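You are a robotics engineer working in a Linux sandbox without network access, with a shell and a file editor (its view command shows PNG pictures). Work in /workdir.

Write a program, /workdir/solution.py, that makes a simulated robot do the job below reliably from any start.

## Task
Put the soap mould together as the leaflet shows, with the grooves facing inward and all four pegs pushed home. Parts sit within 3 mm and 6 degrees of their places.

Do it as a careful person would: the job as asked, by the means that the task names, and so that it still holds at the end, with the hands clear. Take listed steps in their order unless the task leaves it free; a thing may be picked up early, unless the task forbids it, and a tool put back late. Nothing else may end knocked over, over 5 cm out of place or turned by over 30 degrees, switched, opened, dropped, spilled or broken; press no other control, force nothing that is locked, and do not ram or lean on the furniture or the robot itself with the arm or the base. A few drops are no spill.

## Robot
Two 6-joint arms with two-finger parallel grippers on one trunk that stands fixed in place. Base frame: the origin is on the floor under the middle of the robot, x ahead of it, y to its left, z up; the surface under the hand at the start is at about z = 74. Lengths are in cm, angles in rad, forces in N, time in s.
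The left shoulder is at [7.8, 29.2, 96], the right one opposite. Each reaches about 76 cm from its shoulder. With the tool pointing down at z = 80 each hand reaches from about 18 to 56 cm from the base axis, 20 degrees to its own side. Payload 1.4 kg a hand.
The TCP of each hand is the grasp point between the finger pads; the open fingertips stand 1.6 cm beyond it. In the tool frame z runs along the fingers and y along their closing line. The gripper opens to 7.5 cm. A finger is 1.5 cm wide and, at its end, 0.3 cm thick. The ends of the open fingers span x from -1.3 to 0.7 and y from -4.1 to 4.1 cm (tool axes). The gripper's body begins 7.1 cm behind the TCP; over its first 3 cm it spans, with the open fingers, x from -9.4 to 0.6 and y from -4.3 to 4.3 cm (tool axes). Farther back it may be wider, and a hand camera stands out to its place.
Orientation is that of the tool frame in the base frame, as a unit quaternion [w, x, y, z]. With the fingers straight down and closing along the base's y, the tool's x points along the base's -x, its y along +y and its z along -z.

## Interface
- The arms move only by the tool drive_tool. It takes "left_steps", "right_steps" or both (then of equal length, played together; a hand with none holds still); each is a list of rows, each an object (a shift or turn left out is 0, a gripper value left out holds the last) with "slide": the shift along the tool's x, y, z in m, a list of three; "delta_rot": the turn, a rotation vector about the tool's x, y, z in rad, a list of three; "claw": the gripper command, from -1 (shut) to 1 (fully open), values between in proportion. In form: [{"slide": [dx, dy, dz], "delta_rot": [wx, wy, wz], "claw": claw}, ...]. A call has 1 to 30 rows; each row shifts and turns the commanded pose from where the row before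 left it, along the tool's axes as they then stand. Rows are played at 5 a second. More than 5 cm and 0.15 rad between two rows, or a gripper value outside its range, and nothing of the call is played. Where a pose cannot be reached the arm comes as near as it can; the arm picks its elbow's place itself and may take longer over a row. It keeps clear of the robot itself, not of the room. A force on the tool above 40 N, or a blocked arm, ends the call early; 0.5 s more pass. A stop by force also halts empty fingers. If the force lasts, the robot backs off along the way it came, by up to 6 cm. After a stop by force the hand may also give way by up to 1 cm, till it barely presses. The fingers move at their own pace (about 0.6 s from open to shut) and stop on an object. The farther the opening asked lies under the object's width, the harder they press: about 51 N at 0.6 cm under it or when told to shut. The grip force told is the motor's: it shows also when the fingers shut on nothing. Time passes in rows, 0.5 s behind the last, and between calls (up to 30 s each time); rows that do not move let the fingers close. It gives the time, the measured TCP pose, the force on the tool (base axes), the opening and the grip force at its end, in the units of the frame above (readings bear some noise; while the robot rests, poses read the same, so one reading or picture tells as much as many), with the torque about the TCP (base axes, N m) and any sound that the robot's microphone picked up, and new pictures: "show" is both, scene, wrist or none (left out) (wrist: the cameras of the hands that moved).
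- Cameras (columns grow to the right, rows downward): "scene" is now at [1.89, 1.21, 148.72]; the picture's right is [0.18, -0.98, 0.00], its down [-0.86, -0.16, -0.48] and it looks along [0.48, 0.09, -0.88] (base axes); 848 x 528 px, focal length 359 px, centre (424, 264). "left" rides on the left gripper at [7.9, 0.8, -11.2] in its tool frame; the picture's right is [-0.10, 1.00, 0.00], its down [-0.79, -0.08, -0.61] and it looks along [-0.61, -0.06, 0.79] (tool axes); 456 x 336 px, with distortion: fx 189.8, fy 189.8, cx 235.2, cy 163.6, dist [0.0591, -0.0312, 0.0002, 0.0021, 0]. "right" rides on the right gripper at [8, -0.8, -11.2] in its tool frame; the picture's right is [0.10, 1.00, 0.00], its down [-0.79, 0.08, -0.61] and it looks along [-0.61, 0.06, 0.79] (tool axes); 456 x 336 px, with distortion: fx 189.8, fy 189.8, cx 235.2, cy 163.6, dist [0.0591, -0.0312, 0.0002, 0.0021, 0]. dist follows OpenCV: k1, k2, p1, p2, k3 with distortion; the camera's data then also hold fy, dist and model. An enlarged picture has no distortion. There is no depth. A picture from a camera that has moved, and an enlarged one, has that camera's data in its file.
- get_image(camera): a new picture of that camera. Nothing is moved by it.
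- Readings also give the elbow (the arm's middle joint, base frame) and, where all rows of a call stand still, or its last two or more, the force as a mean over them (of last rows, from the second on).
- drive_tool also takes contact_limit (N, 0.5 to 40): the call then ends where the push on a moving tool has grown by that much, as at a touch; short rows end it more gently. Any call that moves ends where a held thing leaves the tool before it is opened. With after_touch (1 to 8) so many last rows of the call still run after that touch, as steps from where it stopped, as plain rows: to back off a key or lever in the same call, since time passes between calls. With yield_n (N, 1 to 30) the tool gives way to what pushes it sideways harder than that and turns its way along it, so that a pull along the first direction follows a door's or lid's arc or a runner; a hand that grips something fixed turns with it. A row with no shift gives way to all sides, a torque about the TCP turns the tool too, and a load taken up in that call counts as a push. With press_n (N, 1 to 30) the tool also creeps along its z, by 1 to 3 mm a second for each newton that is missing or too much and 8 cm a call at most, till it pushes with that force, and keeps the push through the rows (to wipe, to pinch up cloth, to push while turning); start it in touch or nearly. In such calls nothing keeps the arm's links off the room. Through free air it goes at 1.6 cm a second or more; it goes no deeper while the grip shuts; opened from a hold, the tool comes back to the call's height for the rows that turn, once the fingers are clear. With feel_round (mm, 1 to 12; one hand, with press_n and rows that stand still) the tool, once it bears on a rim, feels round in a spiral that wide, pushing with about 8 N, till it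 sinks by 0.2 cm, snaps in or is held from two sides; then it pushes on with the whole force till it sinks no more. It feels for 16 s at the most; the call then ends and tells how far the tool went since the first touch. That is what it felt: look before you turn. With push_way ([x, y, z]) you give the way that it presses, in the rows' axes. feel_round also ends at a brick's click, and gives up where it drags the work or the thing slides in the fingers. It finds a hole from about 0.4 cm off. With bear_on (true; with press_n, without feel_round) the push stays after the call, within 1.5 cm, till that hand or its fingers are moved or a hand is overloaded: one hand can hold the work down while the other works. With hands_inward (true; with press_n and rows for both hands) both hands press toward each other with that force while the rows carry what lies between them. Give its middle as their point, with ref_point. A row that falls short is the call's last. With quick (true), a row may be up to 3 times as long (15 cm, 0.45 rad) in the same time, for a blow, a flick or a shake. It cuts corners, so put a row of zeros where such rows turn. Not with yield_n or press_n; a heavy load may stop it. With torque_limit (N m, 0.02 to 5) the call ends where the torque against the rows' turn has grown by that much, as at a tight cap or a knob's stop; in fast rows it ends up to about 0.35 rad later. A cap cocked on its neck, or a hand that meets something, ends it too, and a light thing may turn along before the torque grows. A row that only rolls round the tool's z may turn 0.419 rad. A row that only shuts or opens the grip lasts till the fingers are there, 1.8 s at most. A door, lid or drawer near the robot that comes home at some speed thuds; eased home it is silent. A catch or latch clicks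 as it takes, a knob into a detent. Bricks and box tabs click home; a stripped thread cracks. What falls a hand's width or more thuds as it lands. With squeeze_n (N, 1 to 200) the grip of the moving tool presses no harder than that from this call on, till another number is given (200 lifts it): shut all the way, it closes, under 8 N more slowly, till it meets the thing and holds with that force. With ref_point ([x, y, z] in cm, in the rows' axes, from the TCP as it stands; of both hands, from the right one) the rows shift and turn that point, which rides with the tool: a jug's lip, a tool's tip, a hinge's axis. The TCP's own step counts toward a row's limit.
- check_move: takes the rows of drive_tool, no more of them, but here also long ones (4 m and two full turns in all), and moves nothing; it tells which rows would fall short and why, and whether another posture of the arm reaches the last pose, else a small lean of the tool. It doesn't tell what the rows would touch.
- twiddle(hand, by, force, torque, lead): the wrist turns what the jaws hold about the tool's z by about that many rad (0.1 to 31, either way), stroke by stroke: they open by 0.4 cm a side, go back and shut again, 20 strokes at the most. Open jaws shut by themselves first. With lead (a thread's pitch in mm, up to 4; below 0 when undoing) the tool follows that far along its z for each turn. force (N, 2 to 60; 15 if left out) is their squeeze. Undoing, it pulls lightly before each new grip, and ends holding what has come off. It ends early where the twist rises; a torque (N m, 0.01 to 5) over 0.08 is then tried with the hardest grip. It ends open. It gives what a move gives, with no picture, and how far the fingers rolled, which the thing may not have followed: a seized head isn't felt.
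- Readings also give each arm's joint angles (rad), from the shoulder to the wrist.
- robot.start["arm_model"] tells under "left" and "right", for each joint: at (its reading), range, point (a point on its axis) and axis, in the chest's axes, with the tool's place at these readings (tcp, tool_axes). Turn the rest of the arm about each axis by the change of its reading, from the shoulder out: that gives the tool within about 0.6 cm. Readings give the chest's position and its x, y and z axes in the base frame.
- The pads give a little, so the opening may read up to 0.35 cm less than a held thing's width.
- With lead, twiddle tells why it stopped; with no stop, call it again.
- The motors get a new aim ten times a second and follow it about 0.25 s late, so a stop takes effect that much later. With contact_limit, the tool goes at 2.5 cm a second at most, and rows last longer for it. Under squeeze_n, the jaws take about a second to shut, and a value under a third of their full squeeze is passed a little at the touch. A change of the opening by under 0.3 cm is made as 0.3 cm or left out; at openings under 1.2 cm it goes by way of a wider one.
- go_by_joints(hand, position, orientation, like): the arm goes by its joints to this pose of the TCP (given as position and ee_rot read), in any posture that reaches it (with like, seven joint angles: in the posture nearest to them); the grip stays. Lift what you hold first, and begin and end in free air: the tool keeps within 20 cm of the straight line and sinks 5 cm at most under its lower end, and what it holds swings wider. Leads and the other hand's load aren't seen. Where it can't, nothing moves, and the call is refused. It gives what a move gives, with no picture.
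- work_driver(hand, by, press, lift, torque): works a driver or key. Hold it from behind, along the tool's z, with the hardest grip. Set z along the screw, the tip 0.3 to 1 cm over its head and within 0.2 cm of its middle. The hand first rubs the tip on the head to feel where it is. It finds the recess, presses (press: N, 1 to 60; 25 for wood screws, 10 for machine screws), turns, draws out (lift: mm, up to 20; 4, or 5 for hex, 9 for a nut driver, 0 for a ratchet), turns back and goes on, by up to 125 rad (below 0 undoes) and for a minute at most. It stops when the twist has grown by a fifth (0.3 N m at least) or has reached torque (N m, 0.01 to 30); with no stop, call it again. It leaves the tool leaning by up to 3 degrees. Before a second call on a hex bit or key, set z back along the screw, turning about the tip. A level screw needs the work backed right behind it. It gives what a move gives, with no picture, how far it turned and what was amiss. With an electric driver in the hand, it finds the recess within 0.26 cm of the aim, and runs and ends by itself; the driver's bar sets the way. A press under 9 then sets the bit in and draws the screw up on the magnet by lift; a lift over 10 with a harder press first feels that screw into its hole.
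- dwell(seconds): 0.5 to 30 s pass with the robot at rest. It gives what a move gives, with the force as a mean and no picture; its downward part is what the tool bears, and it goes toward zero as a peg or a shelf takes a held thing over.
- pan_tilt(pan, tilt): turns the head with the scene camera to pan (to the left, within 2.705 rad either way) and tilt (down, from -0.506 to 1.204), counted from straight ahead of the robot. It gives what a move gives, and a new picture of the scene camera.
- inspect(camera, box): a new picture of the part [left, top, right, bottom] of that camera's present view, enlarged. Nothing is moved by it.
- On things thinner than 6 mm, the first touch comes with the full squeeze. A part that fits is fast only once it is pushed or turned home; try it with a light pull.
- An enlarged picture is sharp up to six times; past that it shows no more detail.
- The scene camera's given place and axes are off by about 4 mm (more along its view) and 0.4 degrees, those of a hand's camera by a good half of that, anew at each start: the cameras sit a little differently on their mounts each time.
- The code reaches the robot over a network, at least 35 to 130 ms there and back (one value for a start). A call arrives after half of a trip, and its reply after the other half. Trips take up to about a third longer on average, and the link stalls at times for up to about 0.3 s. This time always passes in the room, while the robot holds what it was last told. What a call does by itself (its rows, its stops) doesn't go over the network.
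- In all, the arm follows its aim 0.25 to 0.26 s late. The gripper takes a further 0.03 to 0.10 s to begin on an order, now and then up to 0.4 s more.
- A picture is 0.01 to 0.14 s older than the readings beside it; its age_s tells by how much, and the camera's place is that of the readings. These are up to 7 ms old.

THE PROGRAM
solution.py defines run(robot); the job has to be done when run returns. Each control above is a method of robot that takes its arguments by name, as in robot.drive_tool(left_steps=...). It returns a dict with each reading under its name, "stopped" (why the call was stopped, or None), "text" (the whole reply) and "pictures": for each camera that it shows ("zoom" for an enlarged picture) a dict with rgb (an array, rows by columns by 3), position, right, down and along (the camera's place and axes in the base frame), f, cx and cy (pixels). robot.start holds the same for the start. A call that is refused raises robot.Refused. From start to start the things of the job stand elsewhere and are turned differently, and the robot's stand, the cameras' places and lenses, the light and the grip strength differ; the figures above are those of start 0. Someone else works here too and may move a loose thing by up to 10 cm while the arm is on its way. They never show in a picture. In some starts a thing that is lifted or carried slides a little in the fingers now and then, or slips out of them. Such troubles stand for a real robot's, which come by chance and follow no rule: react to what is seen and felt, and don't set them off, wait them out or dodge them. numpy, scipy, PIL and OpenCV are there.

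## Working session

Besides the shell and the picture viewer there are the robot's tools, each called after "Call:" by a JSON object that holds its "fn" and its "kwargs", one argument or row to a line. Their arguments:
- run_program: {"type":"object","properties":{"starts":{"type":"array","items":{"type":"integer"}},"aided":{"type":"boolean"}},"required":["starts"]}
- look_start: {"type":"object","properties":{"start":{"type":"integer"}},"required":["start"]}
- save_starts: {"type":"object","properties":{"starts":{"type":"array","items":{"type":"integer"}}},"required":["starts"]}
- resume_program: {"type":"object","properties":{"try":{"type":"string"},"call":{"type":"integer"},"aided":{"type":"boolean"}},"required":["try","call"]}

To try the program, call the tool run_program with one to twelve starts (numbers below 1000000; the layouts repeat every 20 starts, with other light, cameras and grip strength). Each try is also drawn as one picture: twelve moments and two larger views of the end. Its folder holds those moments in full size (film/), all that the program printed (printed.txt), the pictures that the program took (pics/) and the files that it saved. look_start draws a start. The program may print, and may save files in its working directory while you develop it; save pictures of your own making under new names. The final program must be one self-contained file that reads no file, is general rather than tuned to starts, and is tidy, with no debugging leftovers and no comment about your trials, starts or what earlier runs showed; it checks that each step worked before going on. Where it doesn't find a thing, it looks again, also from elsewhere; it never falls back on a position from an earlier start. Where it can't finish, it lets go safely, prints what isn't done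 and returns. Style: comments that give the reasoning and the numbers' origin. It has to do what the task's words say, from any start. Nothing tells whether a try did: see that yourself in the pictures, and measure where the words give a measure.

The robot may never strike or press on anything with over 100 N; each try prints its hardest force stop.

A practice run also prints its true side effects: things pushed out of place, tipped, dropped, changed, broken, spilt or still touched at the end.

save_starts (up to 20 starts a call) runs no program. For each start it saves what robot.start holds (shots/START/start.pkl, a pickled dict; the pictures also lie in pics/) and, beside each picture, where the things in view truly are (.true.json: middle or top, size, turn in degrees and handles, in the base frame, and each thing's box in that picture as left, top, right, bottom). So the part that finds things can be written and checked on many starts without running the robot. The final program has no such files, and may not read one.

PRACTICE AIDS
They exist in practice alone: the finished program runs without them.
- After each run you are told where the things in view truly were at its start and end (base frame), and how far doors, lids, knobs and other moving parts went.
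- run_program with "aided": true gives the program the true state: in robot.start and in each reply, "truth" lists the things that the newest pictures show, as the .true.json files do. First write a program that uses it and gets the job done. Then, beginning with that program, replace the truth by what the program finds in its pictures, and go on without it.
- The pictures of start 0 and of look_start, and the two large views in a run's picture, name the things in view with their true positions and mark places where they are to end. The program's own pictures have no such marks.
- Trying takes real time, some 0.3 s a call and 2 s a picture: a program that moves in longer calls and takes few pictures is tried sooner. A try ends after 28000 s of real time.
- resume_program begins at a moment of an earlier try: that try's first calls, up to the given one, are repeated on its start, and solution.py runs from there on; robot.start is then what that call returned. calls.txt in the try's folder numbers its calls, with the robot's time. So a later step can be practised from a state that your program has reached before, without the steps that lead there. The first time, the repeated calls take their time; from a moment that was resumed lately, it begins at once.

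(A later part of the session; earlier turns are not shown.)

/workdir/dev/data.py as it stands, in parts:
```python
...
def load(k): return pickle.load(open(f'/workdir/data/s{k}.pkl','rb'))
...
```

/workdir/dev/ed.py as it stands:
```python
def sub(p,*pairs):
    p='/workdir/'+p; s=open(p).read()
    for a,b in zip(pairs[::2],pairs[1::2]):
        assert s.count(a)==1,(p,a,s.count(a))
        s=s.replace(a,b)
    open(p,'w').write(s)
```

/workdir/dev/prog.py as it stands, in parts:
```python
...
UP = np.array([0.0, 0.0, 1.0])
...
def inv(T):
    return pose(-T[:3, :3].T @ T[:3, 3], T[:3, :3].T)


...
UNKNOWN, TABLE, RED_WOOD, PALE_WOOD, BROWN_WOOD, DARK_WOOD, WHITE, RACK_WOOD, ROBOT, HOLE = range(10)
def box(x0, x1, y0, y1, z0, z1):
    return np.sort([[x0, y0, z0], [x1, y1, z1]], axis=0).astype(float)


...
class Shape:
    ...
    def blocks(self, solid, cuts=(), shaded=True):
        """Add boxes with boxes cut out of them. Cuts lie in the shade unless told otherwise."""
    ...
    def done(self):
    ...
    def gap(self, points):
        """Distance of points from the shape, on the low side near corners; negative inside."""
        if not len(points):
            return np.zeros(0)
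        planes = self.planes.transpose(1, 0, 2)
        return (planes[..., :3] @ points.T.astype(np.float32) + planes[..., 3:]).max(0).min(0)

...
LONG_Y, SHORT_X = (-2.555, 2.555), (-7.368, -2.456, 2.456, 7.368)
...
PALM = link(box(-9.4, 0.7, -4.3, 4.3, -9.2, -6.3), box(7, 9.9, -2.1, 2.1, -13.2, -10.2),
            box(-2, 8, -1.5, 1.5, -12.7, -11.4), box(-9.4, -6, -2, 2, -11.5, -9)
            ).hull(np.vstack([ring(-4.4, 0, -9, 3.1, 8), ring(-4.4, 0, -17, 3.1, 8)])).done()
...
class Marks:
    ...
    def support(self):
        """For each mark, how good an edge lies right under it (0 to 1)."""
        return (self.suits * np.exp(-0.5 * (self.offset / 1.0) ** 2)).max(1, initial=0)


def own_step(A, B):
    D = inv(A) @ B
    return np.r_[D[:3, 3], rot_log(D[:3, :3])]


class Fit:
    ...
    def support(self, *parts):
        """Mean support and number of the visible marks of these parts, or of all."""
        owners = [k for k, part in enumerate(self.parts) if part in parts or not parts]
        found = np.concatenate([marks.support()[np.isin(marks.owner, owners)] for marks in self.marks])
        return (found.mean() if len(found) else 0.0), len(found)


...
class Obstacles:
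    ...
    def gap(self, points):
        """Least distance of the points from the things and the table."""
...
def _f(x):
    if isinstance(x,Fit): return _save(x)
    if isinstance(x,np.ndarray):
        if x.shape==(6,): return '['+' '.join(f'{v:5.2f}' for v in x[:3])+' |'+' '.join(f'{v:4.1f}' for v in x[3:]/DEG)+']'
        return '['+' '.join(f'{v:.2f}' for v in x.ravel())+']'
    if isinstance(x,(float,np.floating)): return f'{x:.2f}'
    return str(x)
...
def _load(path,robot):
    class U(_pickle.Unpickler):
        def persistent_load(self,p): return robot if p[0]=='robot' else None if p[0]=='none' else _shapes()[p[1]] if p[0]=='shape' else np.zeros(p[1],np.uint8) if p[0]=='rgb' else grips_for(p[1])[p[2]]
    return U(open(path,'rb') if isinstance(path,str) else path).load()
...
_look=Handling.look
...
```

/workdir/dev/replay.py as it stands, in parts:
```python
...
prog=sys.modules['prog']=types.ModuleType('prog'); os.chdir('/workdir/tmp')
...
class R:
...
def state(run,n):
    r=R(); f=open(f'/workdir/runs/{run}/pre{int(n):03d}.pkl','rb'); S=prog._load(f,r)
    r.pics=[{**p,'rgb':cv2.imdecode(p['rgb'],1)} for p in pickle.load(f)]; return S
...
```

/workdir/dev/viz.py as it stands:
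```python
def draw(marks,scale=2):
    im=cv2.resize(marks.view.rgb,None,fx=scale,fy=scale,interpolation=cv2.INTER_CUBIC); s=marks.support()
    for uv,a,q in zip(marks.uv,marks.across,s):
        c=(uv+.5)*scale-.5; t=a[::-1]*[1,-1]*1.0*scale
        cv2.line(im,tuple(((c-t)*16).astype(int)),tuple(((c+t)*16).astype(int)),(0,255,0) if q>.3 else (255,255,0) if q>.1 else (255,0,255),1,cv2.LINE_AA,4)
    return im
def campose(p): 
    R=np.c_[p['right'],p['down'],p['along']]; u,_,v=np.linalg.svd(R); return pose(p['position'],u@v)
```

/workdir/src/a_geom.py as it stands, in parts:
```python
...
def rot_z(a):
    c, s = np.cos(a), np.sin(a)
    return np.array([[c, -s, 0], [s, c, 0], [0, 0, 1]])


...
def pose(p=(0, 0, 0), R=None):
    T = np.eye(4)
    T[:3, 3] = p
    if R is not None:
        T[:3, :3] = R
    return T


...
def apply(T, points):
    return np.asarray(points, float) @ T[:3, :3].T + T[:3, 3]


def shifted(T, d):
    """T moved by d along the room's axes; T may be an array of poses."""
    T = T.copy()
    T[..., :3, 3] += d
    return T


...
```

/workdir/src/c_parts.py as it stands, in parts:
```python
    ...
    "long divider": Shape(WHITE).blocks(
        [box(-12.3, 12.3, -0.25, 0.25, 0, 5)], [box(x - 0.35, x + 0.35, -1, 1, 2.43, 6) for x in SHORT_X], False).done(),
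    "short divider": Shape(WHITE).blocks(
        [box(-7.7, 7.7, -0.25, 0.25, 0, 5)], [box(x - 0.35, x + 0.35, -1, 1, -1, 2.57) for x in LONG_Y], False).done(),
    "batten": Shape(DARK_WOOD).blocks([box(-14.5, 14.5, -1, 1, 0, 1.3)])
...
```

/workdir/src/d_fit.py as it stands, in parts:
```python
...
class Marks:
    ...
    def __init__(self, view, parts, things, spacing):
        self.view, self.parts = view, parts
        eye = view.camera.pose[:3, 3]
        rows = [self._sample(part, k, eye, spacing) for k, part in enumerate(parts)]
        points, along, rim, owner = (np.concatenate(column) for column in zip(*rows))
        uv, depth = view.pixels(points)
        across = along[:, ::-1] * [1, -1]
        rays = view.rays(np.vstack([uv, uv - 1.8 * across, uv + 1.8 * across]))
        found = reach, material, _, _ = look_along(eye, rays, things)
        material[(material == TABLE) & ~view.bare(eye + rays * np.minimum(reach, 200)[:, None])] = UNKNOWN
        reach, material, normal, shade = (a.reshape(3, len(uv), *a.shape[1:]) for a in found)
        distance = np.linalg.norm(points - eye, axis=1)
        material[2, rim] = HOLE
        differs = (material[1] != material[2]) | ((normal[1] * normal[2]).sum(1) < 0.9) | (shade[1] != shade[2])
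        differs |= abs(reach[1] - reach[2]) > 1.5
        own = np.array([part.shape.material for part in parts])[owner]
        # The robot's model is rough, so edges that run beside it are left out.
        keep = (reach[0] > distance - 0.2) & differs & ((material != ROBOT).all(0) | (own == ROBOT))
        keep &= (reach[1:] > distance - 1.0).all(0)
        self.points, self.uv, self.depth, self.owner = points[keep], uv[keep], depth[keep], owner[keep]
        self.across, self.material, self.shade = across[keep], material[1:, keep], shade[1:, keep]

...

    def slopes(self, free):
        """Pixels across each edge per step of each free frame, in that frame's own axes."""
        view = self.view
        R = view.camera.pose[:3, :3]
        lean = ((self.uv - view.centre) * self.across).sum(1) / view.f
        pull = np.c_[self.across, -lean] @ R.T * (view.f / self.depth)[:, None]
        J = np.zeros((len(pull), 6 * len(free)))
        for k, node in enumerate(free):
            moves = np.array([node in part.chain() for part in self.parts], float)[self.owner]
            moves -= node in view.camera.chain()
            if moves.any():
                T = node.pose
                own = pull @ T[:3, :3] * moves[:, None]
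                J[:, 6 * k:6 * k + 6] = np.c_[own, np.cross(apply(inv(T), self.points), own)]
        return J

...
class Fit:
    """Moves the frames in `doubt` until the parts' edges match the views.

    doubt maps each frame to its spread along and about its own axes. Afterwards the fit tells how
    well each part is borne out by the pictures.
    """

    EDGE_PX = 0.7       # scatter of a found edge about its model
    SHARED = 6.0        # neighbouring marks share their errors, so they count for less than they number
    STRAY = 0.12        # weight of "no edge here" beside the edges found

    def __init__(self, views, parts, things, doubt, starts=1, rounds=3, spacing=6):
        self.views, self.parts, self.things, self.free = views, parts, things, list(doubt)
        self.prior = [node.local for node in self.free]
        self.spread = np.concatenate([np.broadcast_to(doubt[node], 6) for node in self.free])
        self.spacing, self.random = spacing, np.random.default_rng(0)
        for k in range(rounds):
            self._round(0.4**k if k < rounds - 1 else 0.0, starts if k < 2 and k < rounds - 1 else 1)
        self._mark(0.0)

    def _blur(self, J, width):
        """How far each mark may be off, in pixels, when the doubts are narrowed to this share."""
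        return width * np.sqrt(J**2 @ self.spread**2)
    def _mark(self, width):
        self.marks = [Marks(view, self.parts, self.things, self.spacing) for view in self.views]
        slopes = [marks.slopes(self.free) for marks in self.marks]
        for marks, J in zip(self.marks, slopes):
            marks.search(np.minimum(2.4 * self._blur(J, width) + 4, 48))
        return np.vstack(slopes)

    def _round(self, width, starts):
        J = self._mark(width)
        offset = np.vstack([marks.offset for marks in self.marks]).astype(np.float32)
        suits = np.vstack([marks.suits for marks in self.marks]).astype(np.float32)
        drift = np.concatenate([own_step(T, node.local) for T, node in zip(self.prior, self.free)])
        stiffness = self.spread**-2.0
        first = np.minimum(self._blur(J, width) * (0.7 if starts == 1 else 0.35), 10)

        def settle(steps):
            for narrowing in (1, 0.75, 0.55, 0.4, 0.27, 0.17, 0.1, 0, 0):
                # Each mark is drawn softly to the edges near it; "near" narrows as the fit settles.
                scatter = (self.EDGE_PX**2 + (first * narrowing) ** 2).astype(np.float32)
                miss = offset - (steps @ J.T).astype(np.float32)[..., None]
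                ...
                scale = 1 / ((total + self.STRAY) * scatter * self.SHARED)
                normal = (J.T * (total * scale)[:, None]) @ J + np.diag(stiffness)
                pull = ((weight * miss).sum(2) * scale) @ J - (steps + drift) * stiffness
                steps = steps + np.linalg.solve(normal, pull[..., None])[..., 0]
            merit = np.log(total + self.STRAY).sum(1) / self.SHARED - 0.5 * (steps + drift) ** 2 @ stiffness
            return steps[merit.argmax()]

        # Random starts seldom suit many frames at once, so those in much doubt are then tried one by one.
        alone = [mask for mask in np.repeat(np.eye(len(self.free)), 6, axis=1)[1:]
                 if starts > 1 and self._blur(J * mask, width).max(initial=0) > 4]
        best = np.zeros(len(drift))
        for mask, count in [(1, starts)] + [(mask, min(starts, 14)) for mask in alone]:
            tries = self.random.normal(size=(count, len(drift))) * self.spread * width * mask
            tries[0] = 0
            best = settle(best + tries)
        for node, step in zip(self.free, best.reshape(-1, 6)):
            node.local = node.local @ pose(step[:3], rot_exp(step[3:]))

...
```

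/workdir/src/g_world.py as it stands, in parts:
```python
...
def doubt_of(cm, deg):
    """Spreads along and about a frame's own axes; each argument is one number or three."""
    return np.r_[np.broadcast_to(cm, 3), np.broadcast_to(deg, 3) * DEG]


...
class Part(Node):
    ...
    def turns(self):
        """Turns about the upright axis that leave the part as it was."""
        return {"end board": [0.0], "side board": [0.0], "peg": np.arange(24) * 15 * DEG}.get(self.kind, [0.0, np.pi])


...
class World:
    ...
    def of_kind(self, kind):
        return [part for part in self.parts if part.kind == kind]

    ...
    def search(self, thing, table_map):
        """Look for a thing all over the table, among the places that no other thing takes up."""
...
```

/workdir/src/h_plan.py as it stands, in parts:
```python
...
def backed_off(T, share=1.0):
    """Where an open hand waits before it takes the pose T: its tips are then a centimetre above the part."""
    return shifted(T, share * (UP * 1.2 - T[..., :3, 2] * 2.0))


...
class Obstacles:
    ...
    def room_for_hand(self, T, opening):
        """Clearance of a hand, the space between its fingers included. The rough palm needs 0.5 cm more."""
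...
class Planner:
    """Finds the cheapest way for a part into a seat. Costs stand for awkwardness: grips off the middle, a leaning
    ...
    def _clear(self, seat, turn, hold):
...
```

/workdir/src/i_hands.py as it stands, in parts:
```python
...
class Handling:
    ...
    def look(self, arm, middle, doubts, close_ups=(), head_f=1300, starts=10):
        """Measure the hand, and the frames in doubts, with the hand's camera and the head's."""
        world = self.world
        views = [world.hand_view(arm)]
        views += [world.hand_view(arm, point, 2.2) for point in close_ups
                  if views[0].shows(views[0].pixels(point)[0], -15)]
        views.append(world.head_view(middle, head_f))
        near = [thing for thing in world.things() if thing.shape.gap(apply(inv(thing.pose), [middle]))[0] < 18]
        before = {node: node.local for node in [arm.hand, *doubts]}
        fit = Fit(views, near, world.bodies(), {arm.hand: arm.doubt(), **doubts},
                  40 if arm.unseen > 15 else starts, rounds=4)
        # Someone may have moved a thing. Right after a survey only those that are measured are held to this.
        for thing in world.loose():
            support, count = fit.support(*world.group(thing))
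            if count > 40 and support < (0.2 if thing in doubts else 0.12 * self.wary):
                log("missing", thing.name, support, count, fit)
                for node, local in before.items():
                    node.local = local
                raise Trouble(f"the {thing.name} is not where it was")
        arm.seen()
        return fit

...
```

```bash
cd /workdir && grep -E "HOP|look|stage 4" runs/017_start22/log.txt | sed -n '/HOP short divider 1/,$p' | grep -E "HOP|grasp" | cut -c1-170 | head -28
cat > dev/thick.py <<'E'
import sys; sys.path.insert(0,'/workdir/dev')
from replay import *
def shape(t): return Shape(WHITE).blocks([box(-7.7,7.7,-t/2,t/2,0,5)],[box(x-.35,x+.35,-1,1,-1,2.57) for x in LONG_Y],False).done()
run=sys.argv[1]; n0=int(sys.argv[2])
g0=state(run,n0)[1].grasp.local
for n in map(int,sys.argv[3:]):
    for t in (0.5,0.46,0.42):
        h,arm,middle,doubts,a,k=state(run,n)
        arm.load.shape=shape(t); arm.grasp.local=g0
        doubts[arm.grasp]=doubt_of([.3,.04,.3],[.5,2.4,.4])
        fit=h.look(arm,middle,doubts,*a,**k)
        print(n,t,prog._f(own_step(g0,arm.grasp.local)),np.round(fit.support(arm.load),3))
E
python dev/thick.py 017_start23 126 126 128;python dev/thick.py 017_start23 144 144 146; python dev/thick.py 017_start23 135 135 137
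```

```text
 931 HOP short divider 1 right at 0, heading 0, pitch 40 -> short divider at (7, 0) 6.08 1
 960    look 135 r un 50 sup 0.54 0.63 0.56 0.05 low 0.33 hand [ 0.50 -0.23  0.31 | 0.7  0.4 -0.7] grasp [ 0.05  0.01  0.15 | 0.0  0.9 -0.0] 0.35
 965    look 136 r un 3 sup 0.53 0.57 0.54 0.36 low 0.31 hand [-0.02 -0.10  0.11 | 0.2 -0.1  0.1] grasp [ 0.05 -0.04 -0.06 |-0.2 -0.2 -0.2] 0.44
 971    look 137 r un 1 sup 0.50 0.54 0.45 0.36 low 0.28 hand [-0.05 -0.01 -0.05 |-0.0 -0.0  0.0] grasp [-0.02  0.02 -0.05 |-0.1 -0.2  0.1] 0.43
 977    look 138 r un 1 sup 0.48 0.51 0.42 0.37 low 0.27 hand [-0.02  0.07  0.02 |-0.1 -0.1 -0.1] grasp [-0.02 -0.01 -0.01 | 0.0  0.2  0.0] 0.38
 993    look 139 r un 3 sup 0.49 0.48 0.43 0.36 low 0.23 hand [-0.06 -0.02 -0.04 |-0.3  0.0 -0.1] grasp [ 0.04  0.01 -0.03 | 0.0 -0.0  0.0] 0.42
1013    look 140 r un 4 sup 0.50 0.42 0.48 0.39 low 0.26 hand [-0.05  0.03  0.13 | 0.2  0.1  0.1] grasp [-0.02 -0.01  0.06 | 0.1  0.1  0.0] 0.26
1023 HOP short divider 2 right at 0, heading 0, pitch 20 -> short divider at (2, 0) 4.39 1
1046    look 145 r un 41 sup 0.50 0.44 0.39 0.40 low 0.36 hand [ 0.13 -0.21  0.34 | 0.7  0.1  0.0] grasp [-0.11  0.00  0.36 |-0.1 -0.4  0.0] 0.40
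1052    look 146 r un 3 sup 0.49 0.47 0.39 0.41 low 0.30 hand [-0.05 -0.06  0.05 | 0.1 -0.3  0.0] grasp [-0.01 -0.02  0.07 | 0.1  0.2 -0.1] 0.38
1058    look 147 r un 1 sup 0.48 0.46 0.34 0.42 low 0.29 hand [-0.03 -0.04  0.05 | 0.0  0.1  0.1] grasp [-0.00  0.03  0.02 | 0.1  0.1  0.1] 0.40
1064    look 148 r un 1 sup 0.47 0.44 0.38 0.40 low 0.29 hand [-0.06 -0.02  0.00 | 0.0 -0.2  0.1] grasp [ 0.01 -0.01  0.06 | 0.0 -0.0  0.1] 0.46
1075    look 149 r un 0 sup 0.47 0.40 0.34 0.38 low 0.28 hand [-0.07 -0.02 -0.11 |-0.1 -0.1  0.0] grasp [-0.02  0.03  0.00 |-0.0  0.2 -0.1] 0.39
1105    look 150 r un 6 sup 0.48 0.43 0.38 0.42 low 0.27 hand [-0.04 -0.05  0.10 | 0.0  0.3  0.0] grasp [ 0.01 -0.01  0.04 | 0.0 -0.1  0.1] 0.51
1113 HOP short divider 3 right at 0, heading 0, pitch 10 -> short divider at (-7, 0) 4.00 1
1136    look 156 r un 28 sup 0.49 0.49 0.38 0.39 low 0.30 hand [ 0.02 -0.20  0.08 | 0.3  0.1 -0.0] grasp [-0.01 -0.01  0.23 | 0.1 -1.0 -0.1] 0.41
1142    look 157 r un 3 sup 0.49 0.43 0.33 0.37 low 0.29 hand [-0.03 -0.00  0.00 | 0.1 -0.1 -0.1] grasp [ 0.05 -0.01  0.03 | 0.0  0.1  0.1] 0.43
1148    look 158 r un 1 sup 0.49 0.33 0.32 0.37 low 0.29 hand [-0.00 -0.02 -0.01 |-0.0 -0.0  0.0] grasp [-0.00 -0.00  0.01 |-0.1  0.1 -0.0] 0.44
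1153    look 159 r un 1 sup 0.50 0.41 0.37 0.37 low 0.28 hand [-0.09 -0.08 -0.01 | 0.0  0.0  0.1] grasp [ 0.02  0.02 -0.01 | 0.1  0.1  0.0] 0.45
1176    look 160 r un 5 sup 0.48 0.38 0.34 0.37 low 0.28 hand [-0.03 -0.00 -0.06 |-0.1  0.0 -0.0] grasp [ 0.00  0.00  0.02 | 0.0 -0.1  0.0] 0.54
1186 HOP short divider 4 right at 0, heading 0, pitch 10 -> short divider at (-2, 0) 4.00 1
1211    look 167 r un 30 sup 0.46 0.46 0.34 0.40 low 0.24 hand [ 0.17 -0.01  0.14 | 0.3  0.0 -0.2] grasp [-0.10 -0.00  0.16 |-0.3 -1.2  0.2] 0.41
1217    look 168 r un 3 sup 0.43 0.38 0.30 0.38 low 0.25 hand [ 0.05 -0.01  0.05 | 0.1 -0.1 -0.1] grasp [ 0.05 -0.03  0.03 | 0.1 -0.1 -0.1] 0.37
1222    look 169 r un 1 sup 0.43 0.37 0.30 0.37 low 0.24 hand [-0.02 -0.02 -0.03 |-0.0 -0.0  0.0] grasp [-0.01  0.00  0.03 |-0.0  0.0  0.1] 0.41
1228    look 170 r un 1 sup 0.46 0.34 0.32 0.38 low 0.25 hand [-0.01 -0.01 -0.02 | 0.0 -0.0  0.0] grasp [-0.00  0.02 -0.00 | 0.0  0.0  0.1] 0.43
1253    look 171 r un 5 sup 0.44 0.39 0.30 0.38 low 0.23 hand [-0.09 -0.03 -0.04 | 0.1 -0.1  0.0] grasp [-0.02 -0.00  0.02 | 0.0 -0.1 -0.1] 0.49
1275 HOP batten 2 right at 2, heading 0, pitch 35 -> batten at (0, -5) 5.88 1
1301    look 177 r un 16 sup 0.39 0.49 0.45 low 0.22 hand [ 0.19  0.06  0.05 |-0.5  0.1  0.0] grasp [ 0.08 -0.03  0.23 | 0.1 -0.5 -0.2] 0.53Traceback (most recent call last):
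  File "/workdir/dev/thick.py", line 11, in <module>
    fit=h.look(arm,middle,doubts,*a,**k)
  File "prog", line 2063, in _look2
  File "prog", line 2039, in persistent_id
StopIteration
Traceback (most recent call last):
  File "/workdir/dev/thick.py", line 11, in <module>
    fit=h.look(arm,middle,doubts,*a,**k)
  File "prog", line 2063, in _look2
  File "prog", line 2039, in persistent_id
StopIteration
Traceback (most recent call last):
  File "/workdir/dev/thick.py", line 11, in <module>
    fit=h.look(arm,middle,doubts,*a,**k)
  File "prog", line 2063, in _look2
  File "prog", line 2039, in persistent_id
StopIteration
```

```bash
cd /workdir && sed -i 's/fit=h.look(arm,middle,doubts,\*a,\*\*k)/fit=prog._look(h,arm,middle,doubts,*a,**k)/' dev/thick.py && python dev/thick.py 017_start23 126 126 128;python dev/thick.py 017_start23 144 144 146; python dev/thick.py 017_start23 135 135 137;  python dev/thick.py 017_start22 145 145 147; python dev/thick.py 017_start22 156 156 158
```

```text
126 0.5 [ 0.03  0.06  0.12 | 0.0  0.3 -0.4] [  0.38 217.  ]
126 0.46 [ 0.05  0.02 -0.19 | 0.1 -0.4 -0.3] [  0.39 211.  ]
126 0.42 [ 0.22 -0.02 -0.49 | 0.1  0.5 -0.3] [  0.35 216.  ]
128 0.5 [ 0.07  0.05  0.16 |-0.0  0.4 -0.4] [  0.37 216.  ]
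128 0.46 [ 0.09 -0.00 -0.15 | 0.1 -0.2 -0.2] [  0.41 217.  ]
128 0.42 [ 0.29 -0.03 -0.41 | 0.1  1.1 -0.4] [  0.34 219.  ]
144 0.5 [-0.08  0.06  0.16 | 0.1  0.3 -0.4] [  0.38 210.  ]
144 0.46 [-0.06  0.01 -0.16 | 0.2 -0.3 -0.3] [  0.39 209.  ]
144 0.42 [ 0.10 -0.03 -0.49 | 0.2  0.4 -0.3] [  0.34 211.  ]
146 0.5 [-0.05  0.04  0.18 |-0.0  0.4 -0.4] [  0.36 214.  ]
146 0.46 [-0.03  0.00 -0.11 | 0.1 -0.2 -0.3] [  0.39 215.  ]
146 0.42 [ 0.21 -0.02 -0.36 | 0.0  1.5 -0.5] [  0.32 220.  ]
135 0.5 [ 0.03 -0.03 -0.01 |-0.4 -0.0  0.1] [  0.43 236.  ]
135 0.46 [ 0.04 -0.03 -0.05 |-0.1  0.1  0.1] [  0.48 237.  ]
135 0.42 [ 0.04 -0.03 -0.06 | 0.1  0.1  0.1] [  0.41 237.  ]
137 0.5 [ 0.01 -0.00 -0.06 |-0.4  0.1  0.0] [  0.43 228.  ]
137 0.46 [ 0.01 -0.01 -0.09 |-0.2  0.1  0.0] [  0.46 227.  ]
137 0.42 [ 0.01 -0.01 -0.08 |-0.0  0.2  0.1] [  0.38 227.  ]
145 0.5 [-0.10  0.00  0.37 |-0.1 -0.4  0.0] [  0.4 218. ]
145 0.46 [-0.04 -0.03  0.04 | 0.1 -0.2 -0.0] [  0.4 223. ]
145 0.42 [ 0.17 -0.04 -0.02 | 0.1  2.4 -0.4] [  0.31 225.  ]
147 0.5 [-0.11  0.01  0.43 | 0.1  0.0  0.0] [  0.4 216. ]
147 0.46 [-0.08 -0.03  0.18 | 0.2 -0.0  0.1] [  0.38 225.  ]
147 0.42 [-0.10 -0.03  0.32 | 0.2 -0.1 -0.0] [  0.3 220. ]
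156 0.5 [-0.01 -0.01  0.23 | 0.1 -1.0 -0.1] [  0.41 136.  ]
156 0.46 [ 0.04 -0.03 -0.05 | 0.0 -0.2 -0.2] [  0.43 134.  ]
156 0.42 [ 0.11 -0.05 -0.36 | 0.0  1.1 -0.3] [  0.37 135.  ]
158 0.5 [ 0.04 -0.02  0.24 | 0.0 -0.7 -0.0] [  0.44 129.  ]
158 0.46 [ 0.08 -0.04 -0.06 |-0.0 -0.1 -0.1] [  0.46 132.  ]
158 0.42 [ 0.16 -0.06 -0.38 | 0.1  1.2 -0.4] [  0.39 133.  ]
```

```bash
cd /workdir && python - <<'E'
import sys; sys.path.insert(0,'dev')
from ed import sub
sub('src/d_fit.py',
'''    def slopes(self, free):
        """Pixels across each edge per step of each free frame, in that frame's own axes."""''',
'''    def slopes(self, free, load):
        """Pixels across each edge per step of each free frame, in that frame's own axes, and lastly per centimetre
        that the load swells toward the pads."""''',
'''        J = np.zeros((len(pull), 6 * len(free)))
''','''        J = np.zeros((len(pull), 6 * len(free) + 1))
        if load in self.parts:
            outward = np.sign(apply(inv(load.pose), self.points)[:, 1]) * (self.owner == self.parts.index(load))
            J[:, -1] = pull @ load.pose[:3, 1] * outward
''',
'''    STRAY = 0.12        # weight of "no edge here" beside the edges found

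    def __init__(self, views, parts, things, doubt, starts=1, rounds=3, spacing=6):
        self.views, self.parts, self.things, self.free = views, parts, things, list(doubt)
''','''    STRAY = 0.12        # weight of "no edge here" beside the edges found
    SWELL = 0.02        # rounded edges blur a load's thickness by this much, which must not be taken for distance

    def __init__(self, views, parts, things, doubt, starts=1, rounds=3, spacing=6, load=None):
        self.views, self.parts, self.things, self.free, self.load = views, parts, things, list(doubt), load
''',
"for node in self.free])\n        self.spacing","for node in self.free] + [[self.SWELL]])\n        self.spacing",
"marks.slopes(self.free) for","marks.slopes(self.free, self.load) for",
"zip(self.prior, self.free)])","zip(self.prior, self.free)] + [[0]])",
"np.repeat(np.eye(len(self.free)), 6, axis=1)[1:]","np.arange(len(drift)) // 6 == np.arange(1, len(self.free))[:, None]",
"best.reshape(-1, 6)","best[:-1].reshape(-1, 6)",
"        differs |= abs(reach[1] - reach[2]) > 1.5\n","        differs |= ~np.isclose(reach[1], reach[2], atol=1.5)\n",
)
sub('src/i_hands.py',"40 if arm.unseen > 15 else starts, rounds=4)","40 if arm.unseen > 15 else starts, rounds=4, load=arm.load)")
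E
sed -i 's/for t in (0.5,0.46,0.42)/for t in (0.5,0.47,0.44)/' dev/thick.py
python dev/thick.py 017_start23 126 126 128;python dev/thick.py 017_start23 144 144 146; python dev/thick.py 017_start23 135 137;  python dev/thick.py 017_start22 145 145 147; python dev/thick.py 017_start22 156 156 158
```

```text
126 0.5 [ 0.05  0.03 -0.11 | 0.1 -0.2 -0.4] [  0.35 213.  ]
126 0.47 [ 0.05  0.03 -0.13 | 0.1 -0.2 -0.3] [  0.4 212. ]
126 0.44 [ 0.05  0.02 -0.15 | 0.1 -0.3 -0.3] [  0.35 212.  ]
128 0.5 [ 0.08  0.02  0.00 | 0.0  0.1 -0.3] [  0.37 219.  ]
128 0.47 [ 0.08  0.02 -0.05 | 0.1 -0.0 -0.3] [  0.4 217. ]
128 0.44 [ 0.08  0.01 -0.07 | 0.1 -0.1 -0.3] [  0.36 217.  ]
144 0.5 [-0.07  0.03 -0.08 | 0.2 -0.2 -0.3] [  0.35 211.  ]
144 0.47 [-0.06  0.02 -0.11 | 0.2 -0.2 -0.3] [  0.39 210.  ]
144 0.44 [-0.06  0.02 -0.13 | 0.2 -0.2 -0.3] [  0.35 210.  ]
146 0.5 [-0.04  0.02  0.01 | 0.0  0.1 -0.3] [  0.35 217.  ]
146 0.47 [-0.04  0.01 -0.02 | 0.0  0.0 -0.3] [  0.39 216.  ]
146 0.44 [-0.04  0.01 -0.05 | 0.0 -0.0 -0.3] [  0.35 216.  ]
137 0.5 [ 0.01 -0.01 -0.08 |-0.3  0.1  0.0] [  0.42 227.  ]
137 0.47 [ 0.01 -0.01 -0.08 |-0.3  0.1  0.0] [  0.46 227.  ]
137 0.44 [ 0.01 -0.01 -0.08 |-0.3  0.1  0.0] [  0.41 229.  ]
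145 0.5 [-0.09 -0.01  0.29 |-0.0 -0.3  0.0] [  0.4 216. ]
145 0.47 [-0.08 -0.01  0.25 |-0.0 -0.3 -0.0] [  0.39 216.  ]
145 0.44 [-0.08 -0.01  0.22 | 0.0 -0.3 -0.0] [  0.31 224.  ]
147 0.5 [-0.11  0.00  0.36 | 0.1 -0.0  0.0] [  0.39 217.  ]
147 0.47 [-0.10 -0.00  0.33 | 0.1 -0.0  0.0] [  0.38 220.  ]
147 0.44 [-0.10 -0.00  0.32 | 0.1 -0.0  0.0] [  0.3 220. ]
156 0.5 [ 0.03 -0.03  0.02 | 0.1 -0.2 -0.2] [  0.39 137.  ]
156 0.47 [ 0.03 -0.03  0.00 | 0.1 -0.2 -0.2] [  0.44 134.  ]
156 0.44 [ 0.03 -0.03 -0.01 | 0.1 -0.1 -0.2] [  0.39 135.  ]
158 0.5 [ 0.07 -0.04  0.05 | 0.0 -0.1 -0.1] [  0.41 131.  ]
158 0.47 [ 0.07 -0.04  0.02 | 0.0 -0.1 -0.1] [  0.47 132.  ]
158 0.44 [ 0.08 -0.04  0.01 | 0.0 -0.1 -0.1] [  0.41 133.  ]
```

```bash
cd /workdir && python - <<'E'
import sys; sys.path.insert(0,'dev')
from ed import sub
sub('src/c_parts.py',
'[box(-12.3, 12.3, -0.25, 0.25, 0, 5)]','[box(-12.3, 12.3, -0.235, 0.235, 0, 5)]',
'[box(-7.7, 7.7, -0.25, 0.25, 0, 5)]','[box(-7.7, 7.7, -0.235, 0.235, 0, 5)]')
E
cat > dev/thick.py <<'E'
import sys; sys.path.insert(0,'/workdir/dev')
from replay import *
run=sys.argv[1]; n0=int(sys.argv[2]); sl=float(sys.argv[3])
g0=state(run,n0)[1].grasp.local; g=g0
for n in map(int,sys.argv[4:]):
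        h,arm,middle,doubts,a,k=state(run,n); t0=time.time()
        arm.grasp.local=g; k['starts']=40
        doubts[arm.grasp]=doubt_of([sl/2,.04,sl/2],[.5,8*sl,.4])
        fit=prog._look(h,arm,middle,doubts,*a,**k); g=arm.grasp.local
        print(n,prog._f(own_step(g0,arm.grasp.local)),np.round(fit.support(arm.load),3),round(time.time()-t0,1),prog._f(fit))
E
grep "move r" runs/017_start23/log.txt | sed -n '/gap 0\.[2-5]/p' | tail -3 | cut -c1-60; python dev/thick.py 017_start23 144 0.6 144 145 146 147 148 149 150 151 152 153 156 160 164
```

```text
1596    move r 2 gap 0.39 by [0.08 -0.51 -1.45] lag [-0.14  
1601    move r 2 gap 0.39 by [0.27 -0.61 -0.12] lag [-0.23  
1673    move r 38 gap 0.39 by [-14.74 -39.31 20.30] lag [-0.
144 [-0.06  0.02 -0.13 | 0.1 -0.2 -0.3] [  0.4 208. ] 1.2 look 1
145 [-0.05  0.01 -0.01 | 0.0  0.0 -0.4] [  0.4 214. ] 1.1 look 2
146 [-0.04  0.02  0.01 | 0.0  0.1 -0.4] [  0.39 215.  ] 1.1 look 3
147 [-0.03  0.03  0.06 | 0.0  0.4 -0.4] [  0.42 207.  ] 1.1 look 4
148 [-0.01  0.03  0.07 |-0.0  1.9 -0.6] [  0.37 207.  ] 1.2 look 5
149 [-0.08  0.01  0.09 |-0.1  7.2 -0.6] [  0.4 236. ] 1.1 look 6
150 [-0.14  0.01  0.12 |-0.1 16.5 -0.6] [  0.46 255.  ] 1.1 look 7
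151 [-0.18  0.04  0.16 | 0.0 18.2 -0.4] [  0.44 273.  ] 1.1 look 8
152 [-0.22  0.05  0.06 | 0.0 19.2 -0.3] [  0.49 273.  ] 1.1 look 9
153 [-0.23  0.02  0.13 |-0.1 20.6 -0.4] [  0.51 259.  ] 1.2 look 10
156 [-0.29  0.02  0.07 |-0.0 22.7 -0.3] [  0.49 263.  ] 1.2 look 11
160 [-0.36 -0.00  0.23 |-0.4 24.3 -0.4] [  0.52 210.  ] 1.1 look 12
164 [-0.31  0.01 -0.12 |-0.3 28.5 -0.1] [  0.57 232.  ] 1.1 look 13
```

```bash
cd /workdir && ls runs/017_start23/state_* | tail -14 | tr '\n' ' '; grep -n -E "STATE|examined" runs/017_start21/log.txt | sed -n '/6[0-9][0-9] /p' | head -24 | cut -c1-140; cat > dev/t1.py <<'E'
import sys; sys.path.insert(0,'/workdir/dev')
from replay import *
job=prog._load(sys.argv[1],R()); w=job.world
arm=[a for a in w.arms if a.load][0]; part=arm.load
print(PALM.gap(apply(inv(arm.grip.pose), part.shape.points)).min())
for seat in w.steps[4]+w.slots[2:6]:
    p=Planner(w,part,seat); print(seat.name,p.costs[1,:,0],[p._clear(1,t,0) for t in (0,1)])
E
python dev/t1.py /workdir/$(ls -t runs/017_start23/state_* | head -1)
```

```text
runs/017_start23/state_808.pkl runs/017_start23/state_816.pkl runs/017_start23/state_824.pkl runs/017_start23/state_832.pkl runs/017_start23/state_840.pkl runs/017_start23/state_848.pkl runs/017_start23/state_856.pkl runs/017_start23/state_86.pkl runs/017_start23/state_864.pkl runs/017_start23/state_872.pkl runs/017_start23/state_880.pkl runs/017_start23/state_888.pkl runs/017_start23/state_896.pkl runs/017_start23/state_9.pkl 302: 618 STATE 384 open ['long divider at (0, -3)'] 2
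304: 630 examined end board 1 0.54 -0.05 [ 0.01  0.03 -0.06 |-0.1  0.1  0.1]
305: 630 examined end board 2 0.51 0.07 [ 0.03 -0.06  0.04 |-0.1 -0.2  0.1]
306: 630 examined side board 1 0.42 0.09 [ 0.05 -0.08  0.00 |-0.8 -0.0 -0.2]
307: 630 examined side board 2 0.37 0.07 [-0.06 -0.01  0.00 | 0.6  0.0 -0.1]
308: 630 examined peg 1 0.00 -0.00 [ 0.00  0.00 -0.00 | 0.0  0.0 -0.0]
309: 630 examined peg 2 0.41 0.06 [ 0.01  0.01  0.06 |-0.2  0.2 -0.0]
310: 630 examined peg 3 0.38 -0.03 [-0.02  0.00 -0.04 |-0.1 -0.4  0.0]
311: 630 examined peg 4 0.40 -0.12 [-0.01 -0.01 -0.12 | 0.2 -0.3  0.0]
312: 630 STATE 393 open ['peg at (13, -9)'] 1
333: 662 STATE 413 open ['peg at (13, -9)'] 1
336: 671 examined end board 1 0.55 -0.04 [ 0.01  0.02 -0.06 |-0.1  0.1  0.1]
337: 671 examined end board 2 0.51 0.07 [ 0.03 -0.06  0.04 |-0.1 -0.2  0.1]
338: 671 examined side board 1 0.42 0.09 [ 0.05 -0.08  0.00 |-0.8 -0.0 -0.1]
339: 671 examined side board 2 0.37 0.07 [-0.06 -0.01  0.00 | 0.6  0.0 -0.1]
340: 671 examined peg 2 0.41 0.06 [ 0.01  0.01  0.06 |-0.2  0.3 -0.0]
341: 671 examined peg 3 0.38 -0.03 [-0.02  0.00 -0.03 |-0.0 -0.4  0.0]
342: 671 examined peg 4 0.41 -0.12 [-0.01 -0.01 -0.12 | 0.1 -0.3  0.0]
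343: 671 STATE 422 open ['peg at (13, -9)'] 1
550: 942 STATE 609 open ['peg at (13, -9)'] 1
560: 953 STATE 618 open ['peg at (13, -9)'] 1
581: 983 STATE 637 open ['peg at (13, -9)'] 1
591: 993 STATE 646 open ['peg at (13, -9)'] 1
612:1022 STATE 665 open ['peg at (13, -9)'] 1
1.9921317
short divider at (-7, 0) [0.18  inf] [False, False]
short divider at (-2, 0) [0.51  inf] [False, False]
short divider at (2, 0) [inf inf] [False, False]
short divider at (7, 0) [inf inf] [False, False]
short rack at -6 [ inf 0.18] [False, False]
short rack at -2 [ inf 0.18] [False, False]
short rack at 2 [ inf 0.18] [False, False]
short rack at 6 [inf 0.2] [False, False]
```

```bash
cd /workdir && cat > dev/t1.py <<'E'
import sys; sys.path.insert(0,'/workdir/dev')
from replay import *
job=prog._load(sys.argv[1],R()); w=job.world
arm=[a for a in w.arms if a.load][0]; part=arm.load; g=arm.grip
print(g.pose, g.opening)
for seat in w.steps[4][:1]+w.slots[2:4]:
    p=Planner(w,part,seat)
    for t in (0,1):
        T=seat.pose@pose(R=rot_z(part.turns[t]))@g.pose
        print(seat.name,[p.obstacles.room_for_hand(at,g.opening) for at in (shifted(T,UP*.3),backed_off(T,.5),backed_off(T))])
job=prog._load('/workdir/runs/017_start21/state_384.pkl',R()); w=job.world
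print(w.base.pose, [ (p.name,p.pose[:3,3]) for p in w.of_kind('peg')])
E
python dev/t1.py /workdir/$(ls -t runs/017_start23/state_* | head -1); ls runs/017_start21/pics | sed -n '/^39[0-3]/p'; sed -n '385,396p' runs/017_start21/calls.txt | cut -c1-150
```

```text
[[ 0.77 -0.02 -0.64  1.17]
 [ 0.01 -1.    0.03  0.15]
 [-0.64 -0.03 -0.77  3.28]
 [ 0.    0.    0.    1.  ]] 2.9
short divider at (-7, 0) [np.float32(-0.28151977), np.float32(-0.18757567), np.float32(-0.15018004)]
short divider at (-7, 0) [np.float32(-0.23774481), np.float64(-0.16950085759162903), np.float32(-0.08841586)]
short rack at -6 [np.float32(0.3860095), np.float32(1.2791375), np.float32(3.1602817)]
short rack at -6 [np.float32(0.39500743), np.float32(1.3192304), np.float32(3.1417093)]
short rack at -2 [np.float32(0.39501673), np.float64(0.8393106460571289), np.float64(1.298285722732544)]
short rack at -2 [np.float32(0.39500743), np.float64(0.9413050413131714), np.float64(1.434325933456421)]
[[ 0.06 -1.   -0.   37.92]
 [ 1.    0.06 -0.    6.23]
 [ 0.   -0.    1.   74.  ]
 [ 0.    0.    0.    1.  ]] [('peg 1', array([48.01, 18.66, 75.83])), ('peg 2', array([29.41, 19.76, 75.81])), ('peg 3', array([46.43, -7.24, 75.81])), ('peg 4', array([27.79, -6.02, 75.8 ]))]
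390_zoom.json
390_zoom.png
391_zoom.json
391_zoom.png
385 344.2 s drive_tool
386 344.3 s inspect
387 344.3 s inspect
388 344.4 s inspect
389 344.5 s inspect
390 344.6 s inspect
391 344.6 s inspect
392 345.2 s inspect
393 345.2 s inspect
394 352.4 s drive_tool
395 352.4 s inspect
396 352.5 s inspect
```

```bash
cd /workdir && sed -n '203,232p' runs/017_start22/log.txt | cut -c1-190; echo; sed -n '1,16p;138,156p' runs/017_start24/log.txt | cut -c1-190; echo;  sed -n '30,38p' runs/017_start21/log.txt | cut -c1-190
```

```text
 432    look 57 r un 3 sup 0.43 0.51 low 0.43 hand [-0.20  0.28  0.04 |-0.4 -0.0 -0.1] base [-0.01 -0.00  0.00 |-0.0 -0.0 -0.0] 0.57
 432 let go side board 1 [-0.06 -0.09  0.00 |-1.1 -0.1  0.0]
 432 STATE 258 open ['side board at (0, 8)'] 1
 433 HOP side board 2 left at -2, heading 0, pitch -5 -> side board at (0, 8) 4.91 1
 439    move r 34 gap 2.75 by [-35.79 -57.51 14.53] lag [ 0.23 -0.15 -0.21 |-0.1 -0.3  0.6] F [1, -2, 0] 
 442    move l 18 open 2.8 gap 2.75 by [33.50 -19.73 -11.28] lag [ 0.13 -0.02  0.13 |-0.0  0.1 -0.2] F [-3, 0, -1] 
 444    look 58 l un 230 sup 0.10 0.55 low 0.01 hand [ 0.46  0.06  1.03 |-0.2 -2.8 -1.5] side board 2 [ 0.00 -0.01 -0.00 |-0.0  0.0  0.0] 0.47
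 445    move l 2 gap 2.75 by [0.55 0.15 -3.91] lag [-0.17 -0.06  0.05 |-0.0  0.2  0.2] F [-2, -1, 0] 
 446    look 59 l un 5 sup 0.10 0.55 low 0.01 hand [ 0.08  0.08 -0.21 |-0.2 -0.0 -0.1] side board 2 [ 0.00  0.00 -0.00 |-0.0  0.0 -0.0] 0.44
 448    move l 5 gap 2.75 by [0.08 -0.05 -3.46] lag [ 0.00 -0.04  0.22 | 0.2 -0.1 -0.0] F [0, 0, 1] 
 449    look 60 l un 3 sup 0.11 0.53 low 0.01 hand [ 0.07  0.07 -0.20 |-0.2 -0.3  0.0] side board 2 [ 0.00  0.00 -0.00 |-0.0  0.0  0.0] 0.43
 450    move l 1 gap 2.75 by [0.06 -0.01 -0.42] lag [-0.01 -0.03  0.10 | 0.1  0.1 -0.1] F [-4, -1, 0] 
 452    look 61 l un 1 sup 0.10 0.53 low 0.01 hand [ 0.01  0.01  0.00 | 0.1 -0.1  0.2] side board 2 [-0.00 -0.00 -0.00 |-0.0  0.0  0.0] 0.42
 453    move l 2 open 0.0 gap 0.00 by [0.01 0.03 -0.10] lag [-0.08 -0.08  0.02 | 0.2  0.2 -0.1] F [2, -1, 1] 
 454    move l 2 open 2.8 gap 2.79 by [0.08 0.08 -0.02] lag [ 0.03 -0.05  0.08 | 0.2  0.1 -0.1] F [0, 0, 0] 
 454 TROUBLE the fingers closed to 0.0 cm on the side board 2
 454 STATE 274 open ['side board at (0, 8)'] 1
 458    move l 21 gap 2.79 by [-34.19 20.11 18.58] lag [-0.01 -0.13 -0.11 | 0.0  0.2  0.1] F [0, 2, 0] 
 466 examined end board 1 0.50 -0.08 [ 0.02 -0.02 -0.09 |-0.1 -0.1  0.1]
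 466 examined end board 2 0.58 -0.01 [-0.02  0.01 -0.01 |-0.1 -0.0 -0.1]
 466 examined side board 1 0.38 0.04 [-0.07 -0.05 -0.01 |-0.7 -0.0  0.1]
 466 STATE 283 open ['side board at (0, 8)'] 1
 466 HOP side board 2 left at -2, heading 0, pitch 0 -> side board at (0, 8) 4.98 1
 469    move l 18 open 2.8 gap 2.79 by [34.02 -20.06 -10.67] lag [-0.13 -0.07  0.13 |-0.1 -0.0 -0.1] F [-3, 0, 0] 
 471    look 62 l un 134 sup 0.52 0.55 low 0.39 hand [-0.74  2.49 -0.79 |-1.4 -0.0 -0.4] side board 2 [ 0.00 -0.01 -0.00 |-0.0  0.0  0.0] 0.58
 472    move l 4 gap 2.79 by [-0.02 -2.58 -5.79] lag [-0.02  0.16  0.24 | 0.4 -0.0  0.1] F [2, 0, 0] 
 474    look 63 l un 6 sup 0.53 0.55 low 0.38 hand [-0.01  0.11 -0.01 |-0.1  0.2 -0.2] side board 2 [ 0.00 -0.00 -0.00 |-0.0  0.0  0.0] 0.59
 475    move l 4 gap 2.79 by [0.03 -0.28 -3.45] lag [ 0.02  0.04  0.03 | 0.1 -0.1  0.2] F [0, 0, 1] 
 476    look 64 l un 4 sup 0.52 0.54 low 0.40 hand [ 0.03  0.00 -0.06 | 0.1  0.2  0.0] side board 2 [ 0.01  0.01 -0.00 |-0.0  0.0 -0.0] 0.56
 478    move l 2 open 0.0 gap 1.37 by [-0.02 -0.04 -0.03] lag [ 0.02 -0.01  0.03 | 0.3 -0.1  0.1] F [0, 1, 1] 

   0 STATE 0 open ['end board at (-13, 0)'] 2
   3    move l 20 gap 7.49 by [-17.55 39.82 -1.92] lag [ 0.10  0.01 -0.07 |-0.0  0.0  0.1] F [0, 1, 0] 
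   6    move r 14 gap 7.49 by [-16.78 -13.44 2.43] lag [ 0.07 -0.12  0.08 | 0.0  0.0  0.4] F [-1, 0, -1] 
  15 search base False [34.21 15.59 73.88] 81.22
  22 search long rack True [35.97 48.30 72.79] 0.34
  29 search short rack True [36.33 -23.35 73.00] 3.37
  32 search side board 1 True [39.23 39.61 73.86] 179.79
  33 search side board 2 True [40.22 36.31 73.81] 179.77
  40 search end board 1 True [35.71 -7.29 74.02] -11.69
  40 search end board 2 True [56.05 -22.23 73.05] 100.72
  43 search batten 1 True [44.26 62.57 73.83] 19.19
  43 search batten 2 True [56.86 13.88 74.00] 74.03
  47 search peg block True [49.28 -22.76 73.16] -4.45
  49 TROUBLE the base does not show
  49 STATE 9 open ['end board at (-13, 0)'] 2
  65 search base True [34.39 15.85 74.00] 81.23
 311    move l 16 open 2.8 gap 2.77 by [12.29 17.98 2.96] lag [-0.13 -0.03  0.10 |-0.1  0.3  0.3] F [-3, 0, 0] 
 313    look 39 l un 50 sup 0.57 0.49 low 0.39 hand [ 0.11  0.50 -0.11 | 0.0  0.0 -0.4] side board 2 [ 0.01 -0.00 -0.00 |-0.0 -0.0 -0.0] 0.55
 314    move l 3 gap 2.77 by [0.27 -0.49 -5.31] lag [ 0.17 -0.16  0.06 | 0.1  0.1  0.2] F [-1, 0, 0] 
 316    look 40 l un 6 sup 0.58 0.48 low 0.39 hand [-0.00  0.08  0.03 | 0.0  0.1 -0.2] side board 2 [-0.01 -0.01 -0.00 |-0.0  0.0  0.0] 0.56
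 317    move l 4 gap 2.77 by [0.17 0.09 -3.21] lag [ 0.05 -0.06  0.11 | 0.0  0.1  0.3] F [0, 0, 0] 
 319    look 41 l un 3 sup 0.54 0.47 low 0.40 hand [-0.04 -0.04 -0.02 | 0.0 -0.0  0.0] side board 2 [ 0.00 -0.00 -0.00 |-0.0  0.0  0.0] 0.52
 321    move l 2 open 0.0 gap 1.37 by [-0.05 0.06 -0.11] lag [ 0.05 -0.03  0.10 | 0.0  0.3 -0.1] F [-1, 0, 0] 
 323    move l 2 gap 1.37 by [0.02 -0.01 0.76] lag [-0.09  0.01 -0.11 |-0.0 -0.0  0.1] F [0, 1, -2] 
 325    move l 23 gap 0.00 by [7.13 -22.64 10.46] lag [-6.97 22.75 -3.35 | 3.5  2.7 98.3] F [0, 0, 0] stopped in row 4 (left hand): the held thing left the tool; the commanded pose is now th
 325 TROUBLE the side board 2 is no longer in the left hand
 325 STATE 188 open ['side board at (0, -8)'] 1
 326    move l 2 open 2.0 gap 2.02 by [0.00 0.00 0.00] lag [ 0.00 -0.02 -0.02 | 0.0  0.1 -0.1] F [0, 0, 0] 
 329    move l 16 gap 2.02 by [-28.47 19.57 12.17] lag [ 0.01 -0.03  0.01 | 0.1 -0.2  0.1] F [0, 2, 0] 
 335 search side board 2 True [39.83 36.37 74.00] 179.54
 338 examined end board 1 0.44 0.06 [-0.00 -0.02  0.02 |-0.1 -0.3 -0.1]
 338 examined end board 2 0.56 0.06 [ 0.04  0.04  0.04 | 0.3  0.1 -0.2]
 338 examined side board 1 0.39 0.08 [-0.06 -0.00 -0.00 | 0.5 -0.0 -0.2]
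 338 STATE 198 open ['side board at (0, -8)'] 1
 339 HOP side board 2 left at 0, heading 0, pitch 10 -> side board at (0, -8) 4.00 1

  91    move r 4 gap 3.17 by [1.12 -0.21 -2.68] lag [ 0.05 -0.13  0.06 | 0.1  0.0  0.1] F [0, 0, 1] 
  92    look 7 r un 3 sup 0.47 0.65 low 0.43 hand [ 0.00  0.04 -0.03 | 0.1 -0.0  0.1] end board 2 [-0.00 -0.00 -0.00 | 0.0  0.0 -0.0] 0.53
  94    move r 2 open 0.0 gap 1.76 by [-0.05 0.13 -0.06] lag [ 0.08 -0.06  0.08 | 0.1  0.0 -0.1] F [0, 0, 0] 
  97    move r 2 gap 1.76 by [0.00 0.00 0.80] lag [-0.29 -0.12 -0.34 |-0.2  0.9  0.2] F [0, 0, -2] 
 107    move r 23 gap 1.76 by [-0.64 41.31 10.70] lag [-0.36 -0.13 -0.35 |-0.5  0.9  0.6] F [-2, -5, 0] 
 110    look 8 r un 44 sup 0.47 0.50 0.48 0.62 low 0.43 hand [-0.14 -0.62  0.57 | 0.1 -2.0 -0.8] grasp [ 0.04 -0.03 -0.14 |-0.6 -0.5  0.4] 0.43
 112    move r 5 gap 1.76 by [0.14 0.86 -7.69] lag [-0.16 -0.46  6.66 |-0.2 -0.3  0.5] F [-2, -2, -1] right hand out of reach, approached as far as the arm can
 112 TROUBLE the right arm stopped: right hand out of reach, approached as far as the arm can
 112 STATE 35 open ['end board at (-13, 0)'] 2
```

```bash
cd /workdir && cat > dev/stat1.py <<'E'
import re,glob,sys,numpy as np
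rows=[]
for f in sum([glob.glob(f'/workdir/runs/{r}_start*/log.txt') for r in sys.argv[1:]],[]):
    for l in open(f):
        m=re.search(r'look (\d+) (\w) un (\d+) sup ([\d. ]+) low ([\d.]+) hand \[(.*?)\|(.*?)\]',l)
        if m: rows.append((f.split('/')[-2],int(m[1]),int(m[3]),list(map(float,m[4].split())),np.array((m[6]+' '+m[7].replace('-',' -')).replace('-',' -').split(),float)))
np.set_printoptions(precision=2,suppress=True)
for lo,hi in((0,8),(8,30),(30,70),(70,130),(130,999)):
    a=np.array([r[4] for r in rows if lo<=r[2]<hi]); print(lo,hi,len(a),'rms',np.sqrt((a**2).mean(0)),'max',abs(a).max(0))
s=np.array([r[3][0] for r in rows]); print('hand view support pct',np.percentile(s,[0,1,2,5,20,50]))
print([(r[0][4:],r[1],r[3][0]) for r in rows if r[3][0]<0.33][:60])
E
python dev/stat1.py 017 016 015 014
```

```text
0 8 520 rms [0.07 0.07 0.06 0.12 0.11 0.12] max [0.24 0.3  0.29 0.5  0.5  0.4 ]
8 30 35 rms [0.14 0.14 0.1  0.15 0.22 0.17] max [0.4  0.41 0.32 0.5  0.8  0.6 ]
30 70 116 rms [0.44 0.4  0.27 0.69 0.67 0.5 ] max [1.35 1.06 1.51 1.8  2.7  1.7 ]
70 130 30 rms [0.86 0.78 0.6  0.94 1.16 0.47] max [1.8  1.86 1.73 2.3  2.9  1.6 ]
130 999 73 rms [0.41 0.58 0.41 1.14 0.94 1.09] max [1.64 2.49 2.24 3.   3.6  6.6 ]
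hand view support pct [0.1  0.25 0.3  0.34 0.4  0.48]
[('start23', 54, 0.23), ('start23', 55, 0.24), ('start23', 56, 0.29), ('start23', 169, 0.32), ('start23', 177, 0.32), ('start23', 178, 0.31), ('start21', 40, 0.27), ('start21', 41, 0.27), ('start21', 42, 0.21), ('start21', 43, 0.25), ('start21', 44, 0.25), ('start24', 49, 0.29), ('start22', 29, 0.26), ('start22', 44, 0.3), ('start22', 58, 0.1), ('start22', 59, 0.1), ('start22', 60, 0.11), ('start22', 61, 0.1), ('start22', 174, 0.32), ('start22', 175, 0.32), ('start22', 176, 0.32), ('start22', 189, 0.3), ('start22', 190, 0.32), ('start22', 192, 0.32), ('start22', 193, 0.32), ('start0', 21, 0.31), ('start0', 35, 0.32), ('start0', 37, 0.29), ('start0', 14, 0.31), ('start0', 32, 0.31)]
```

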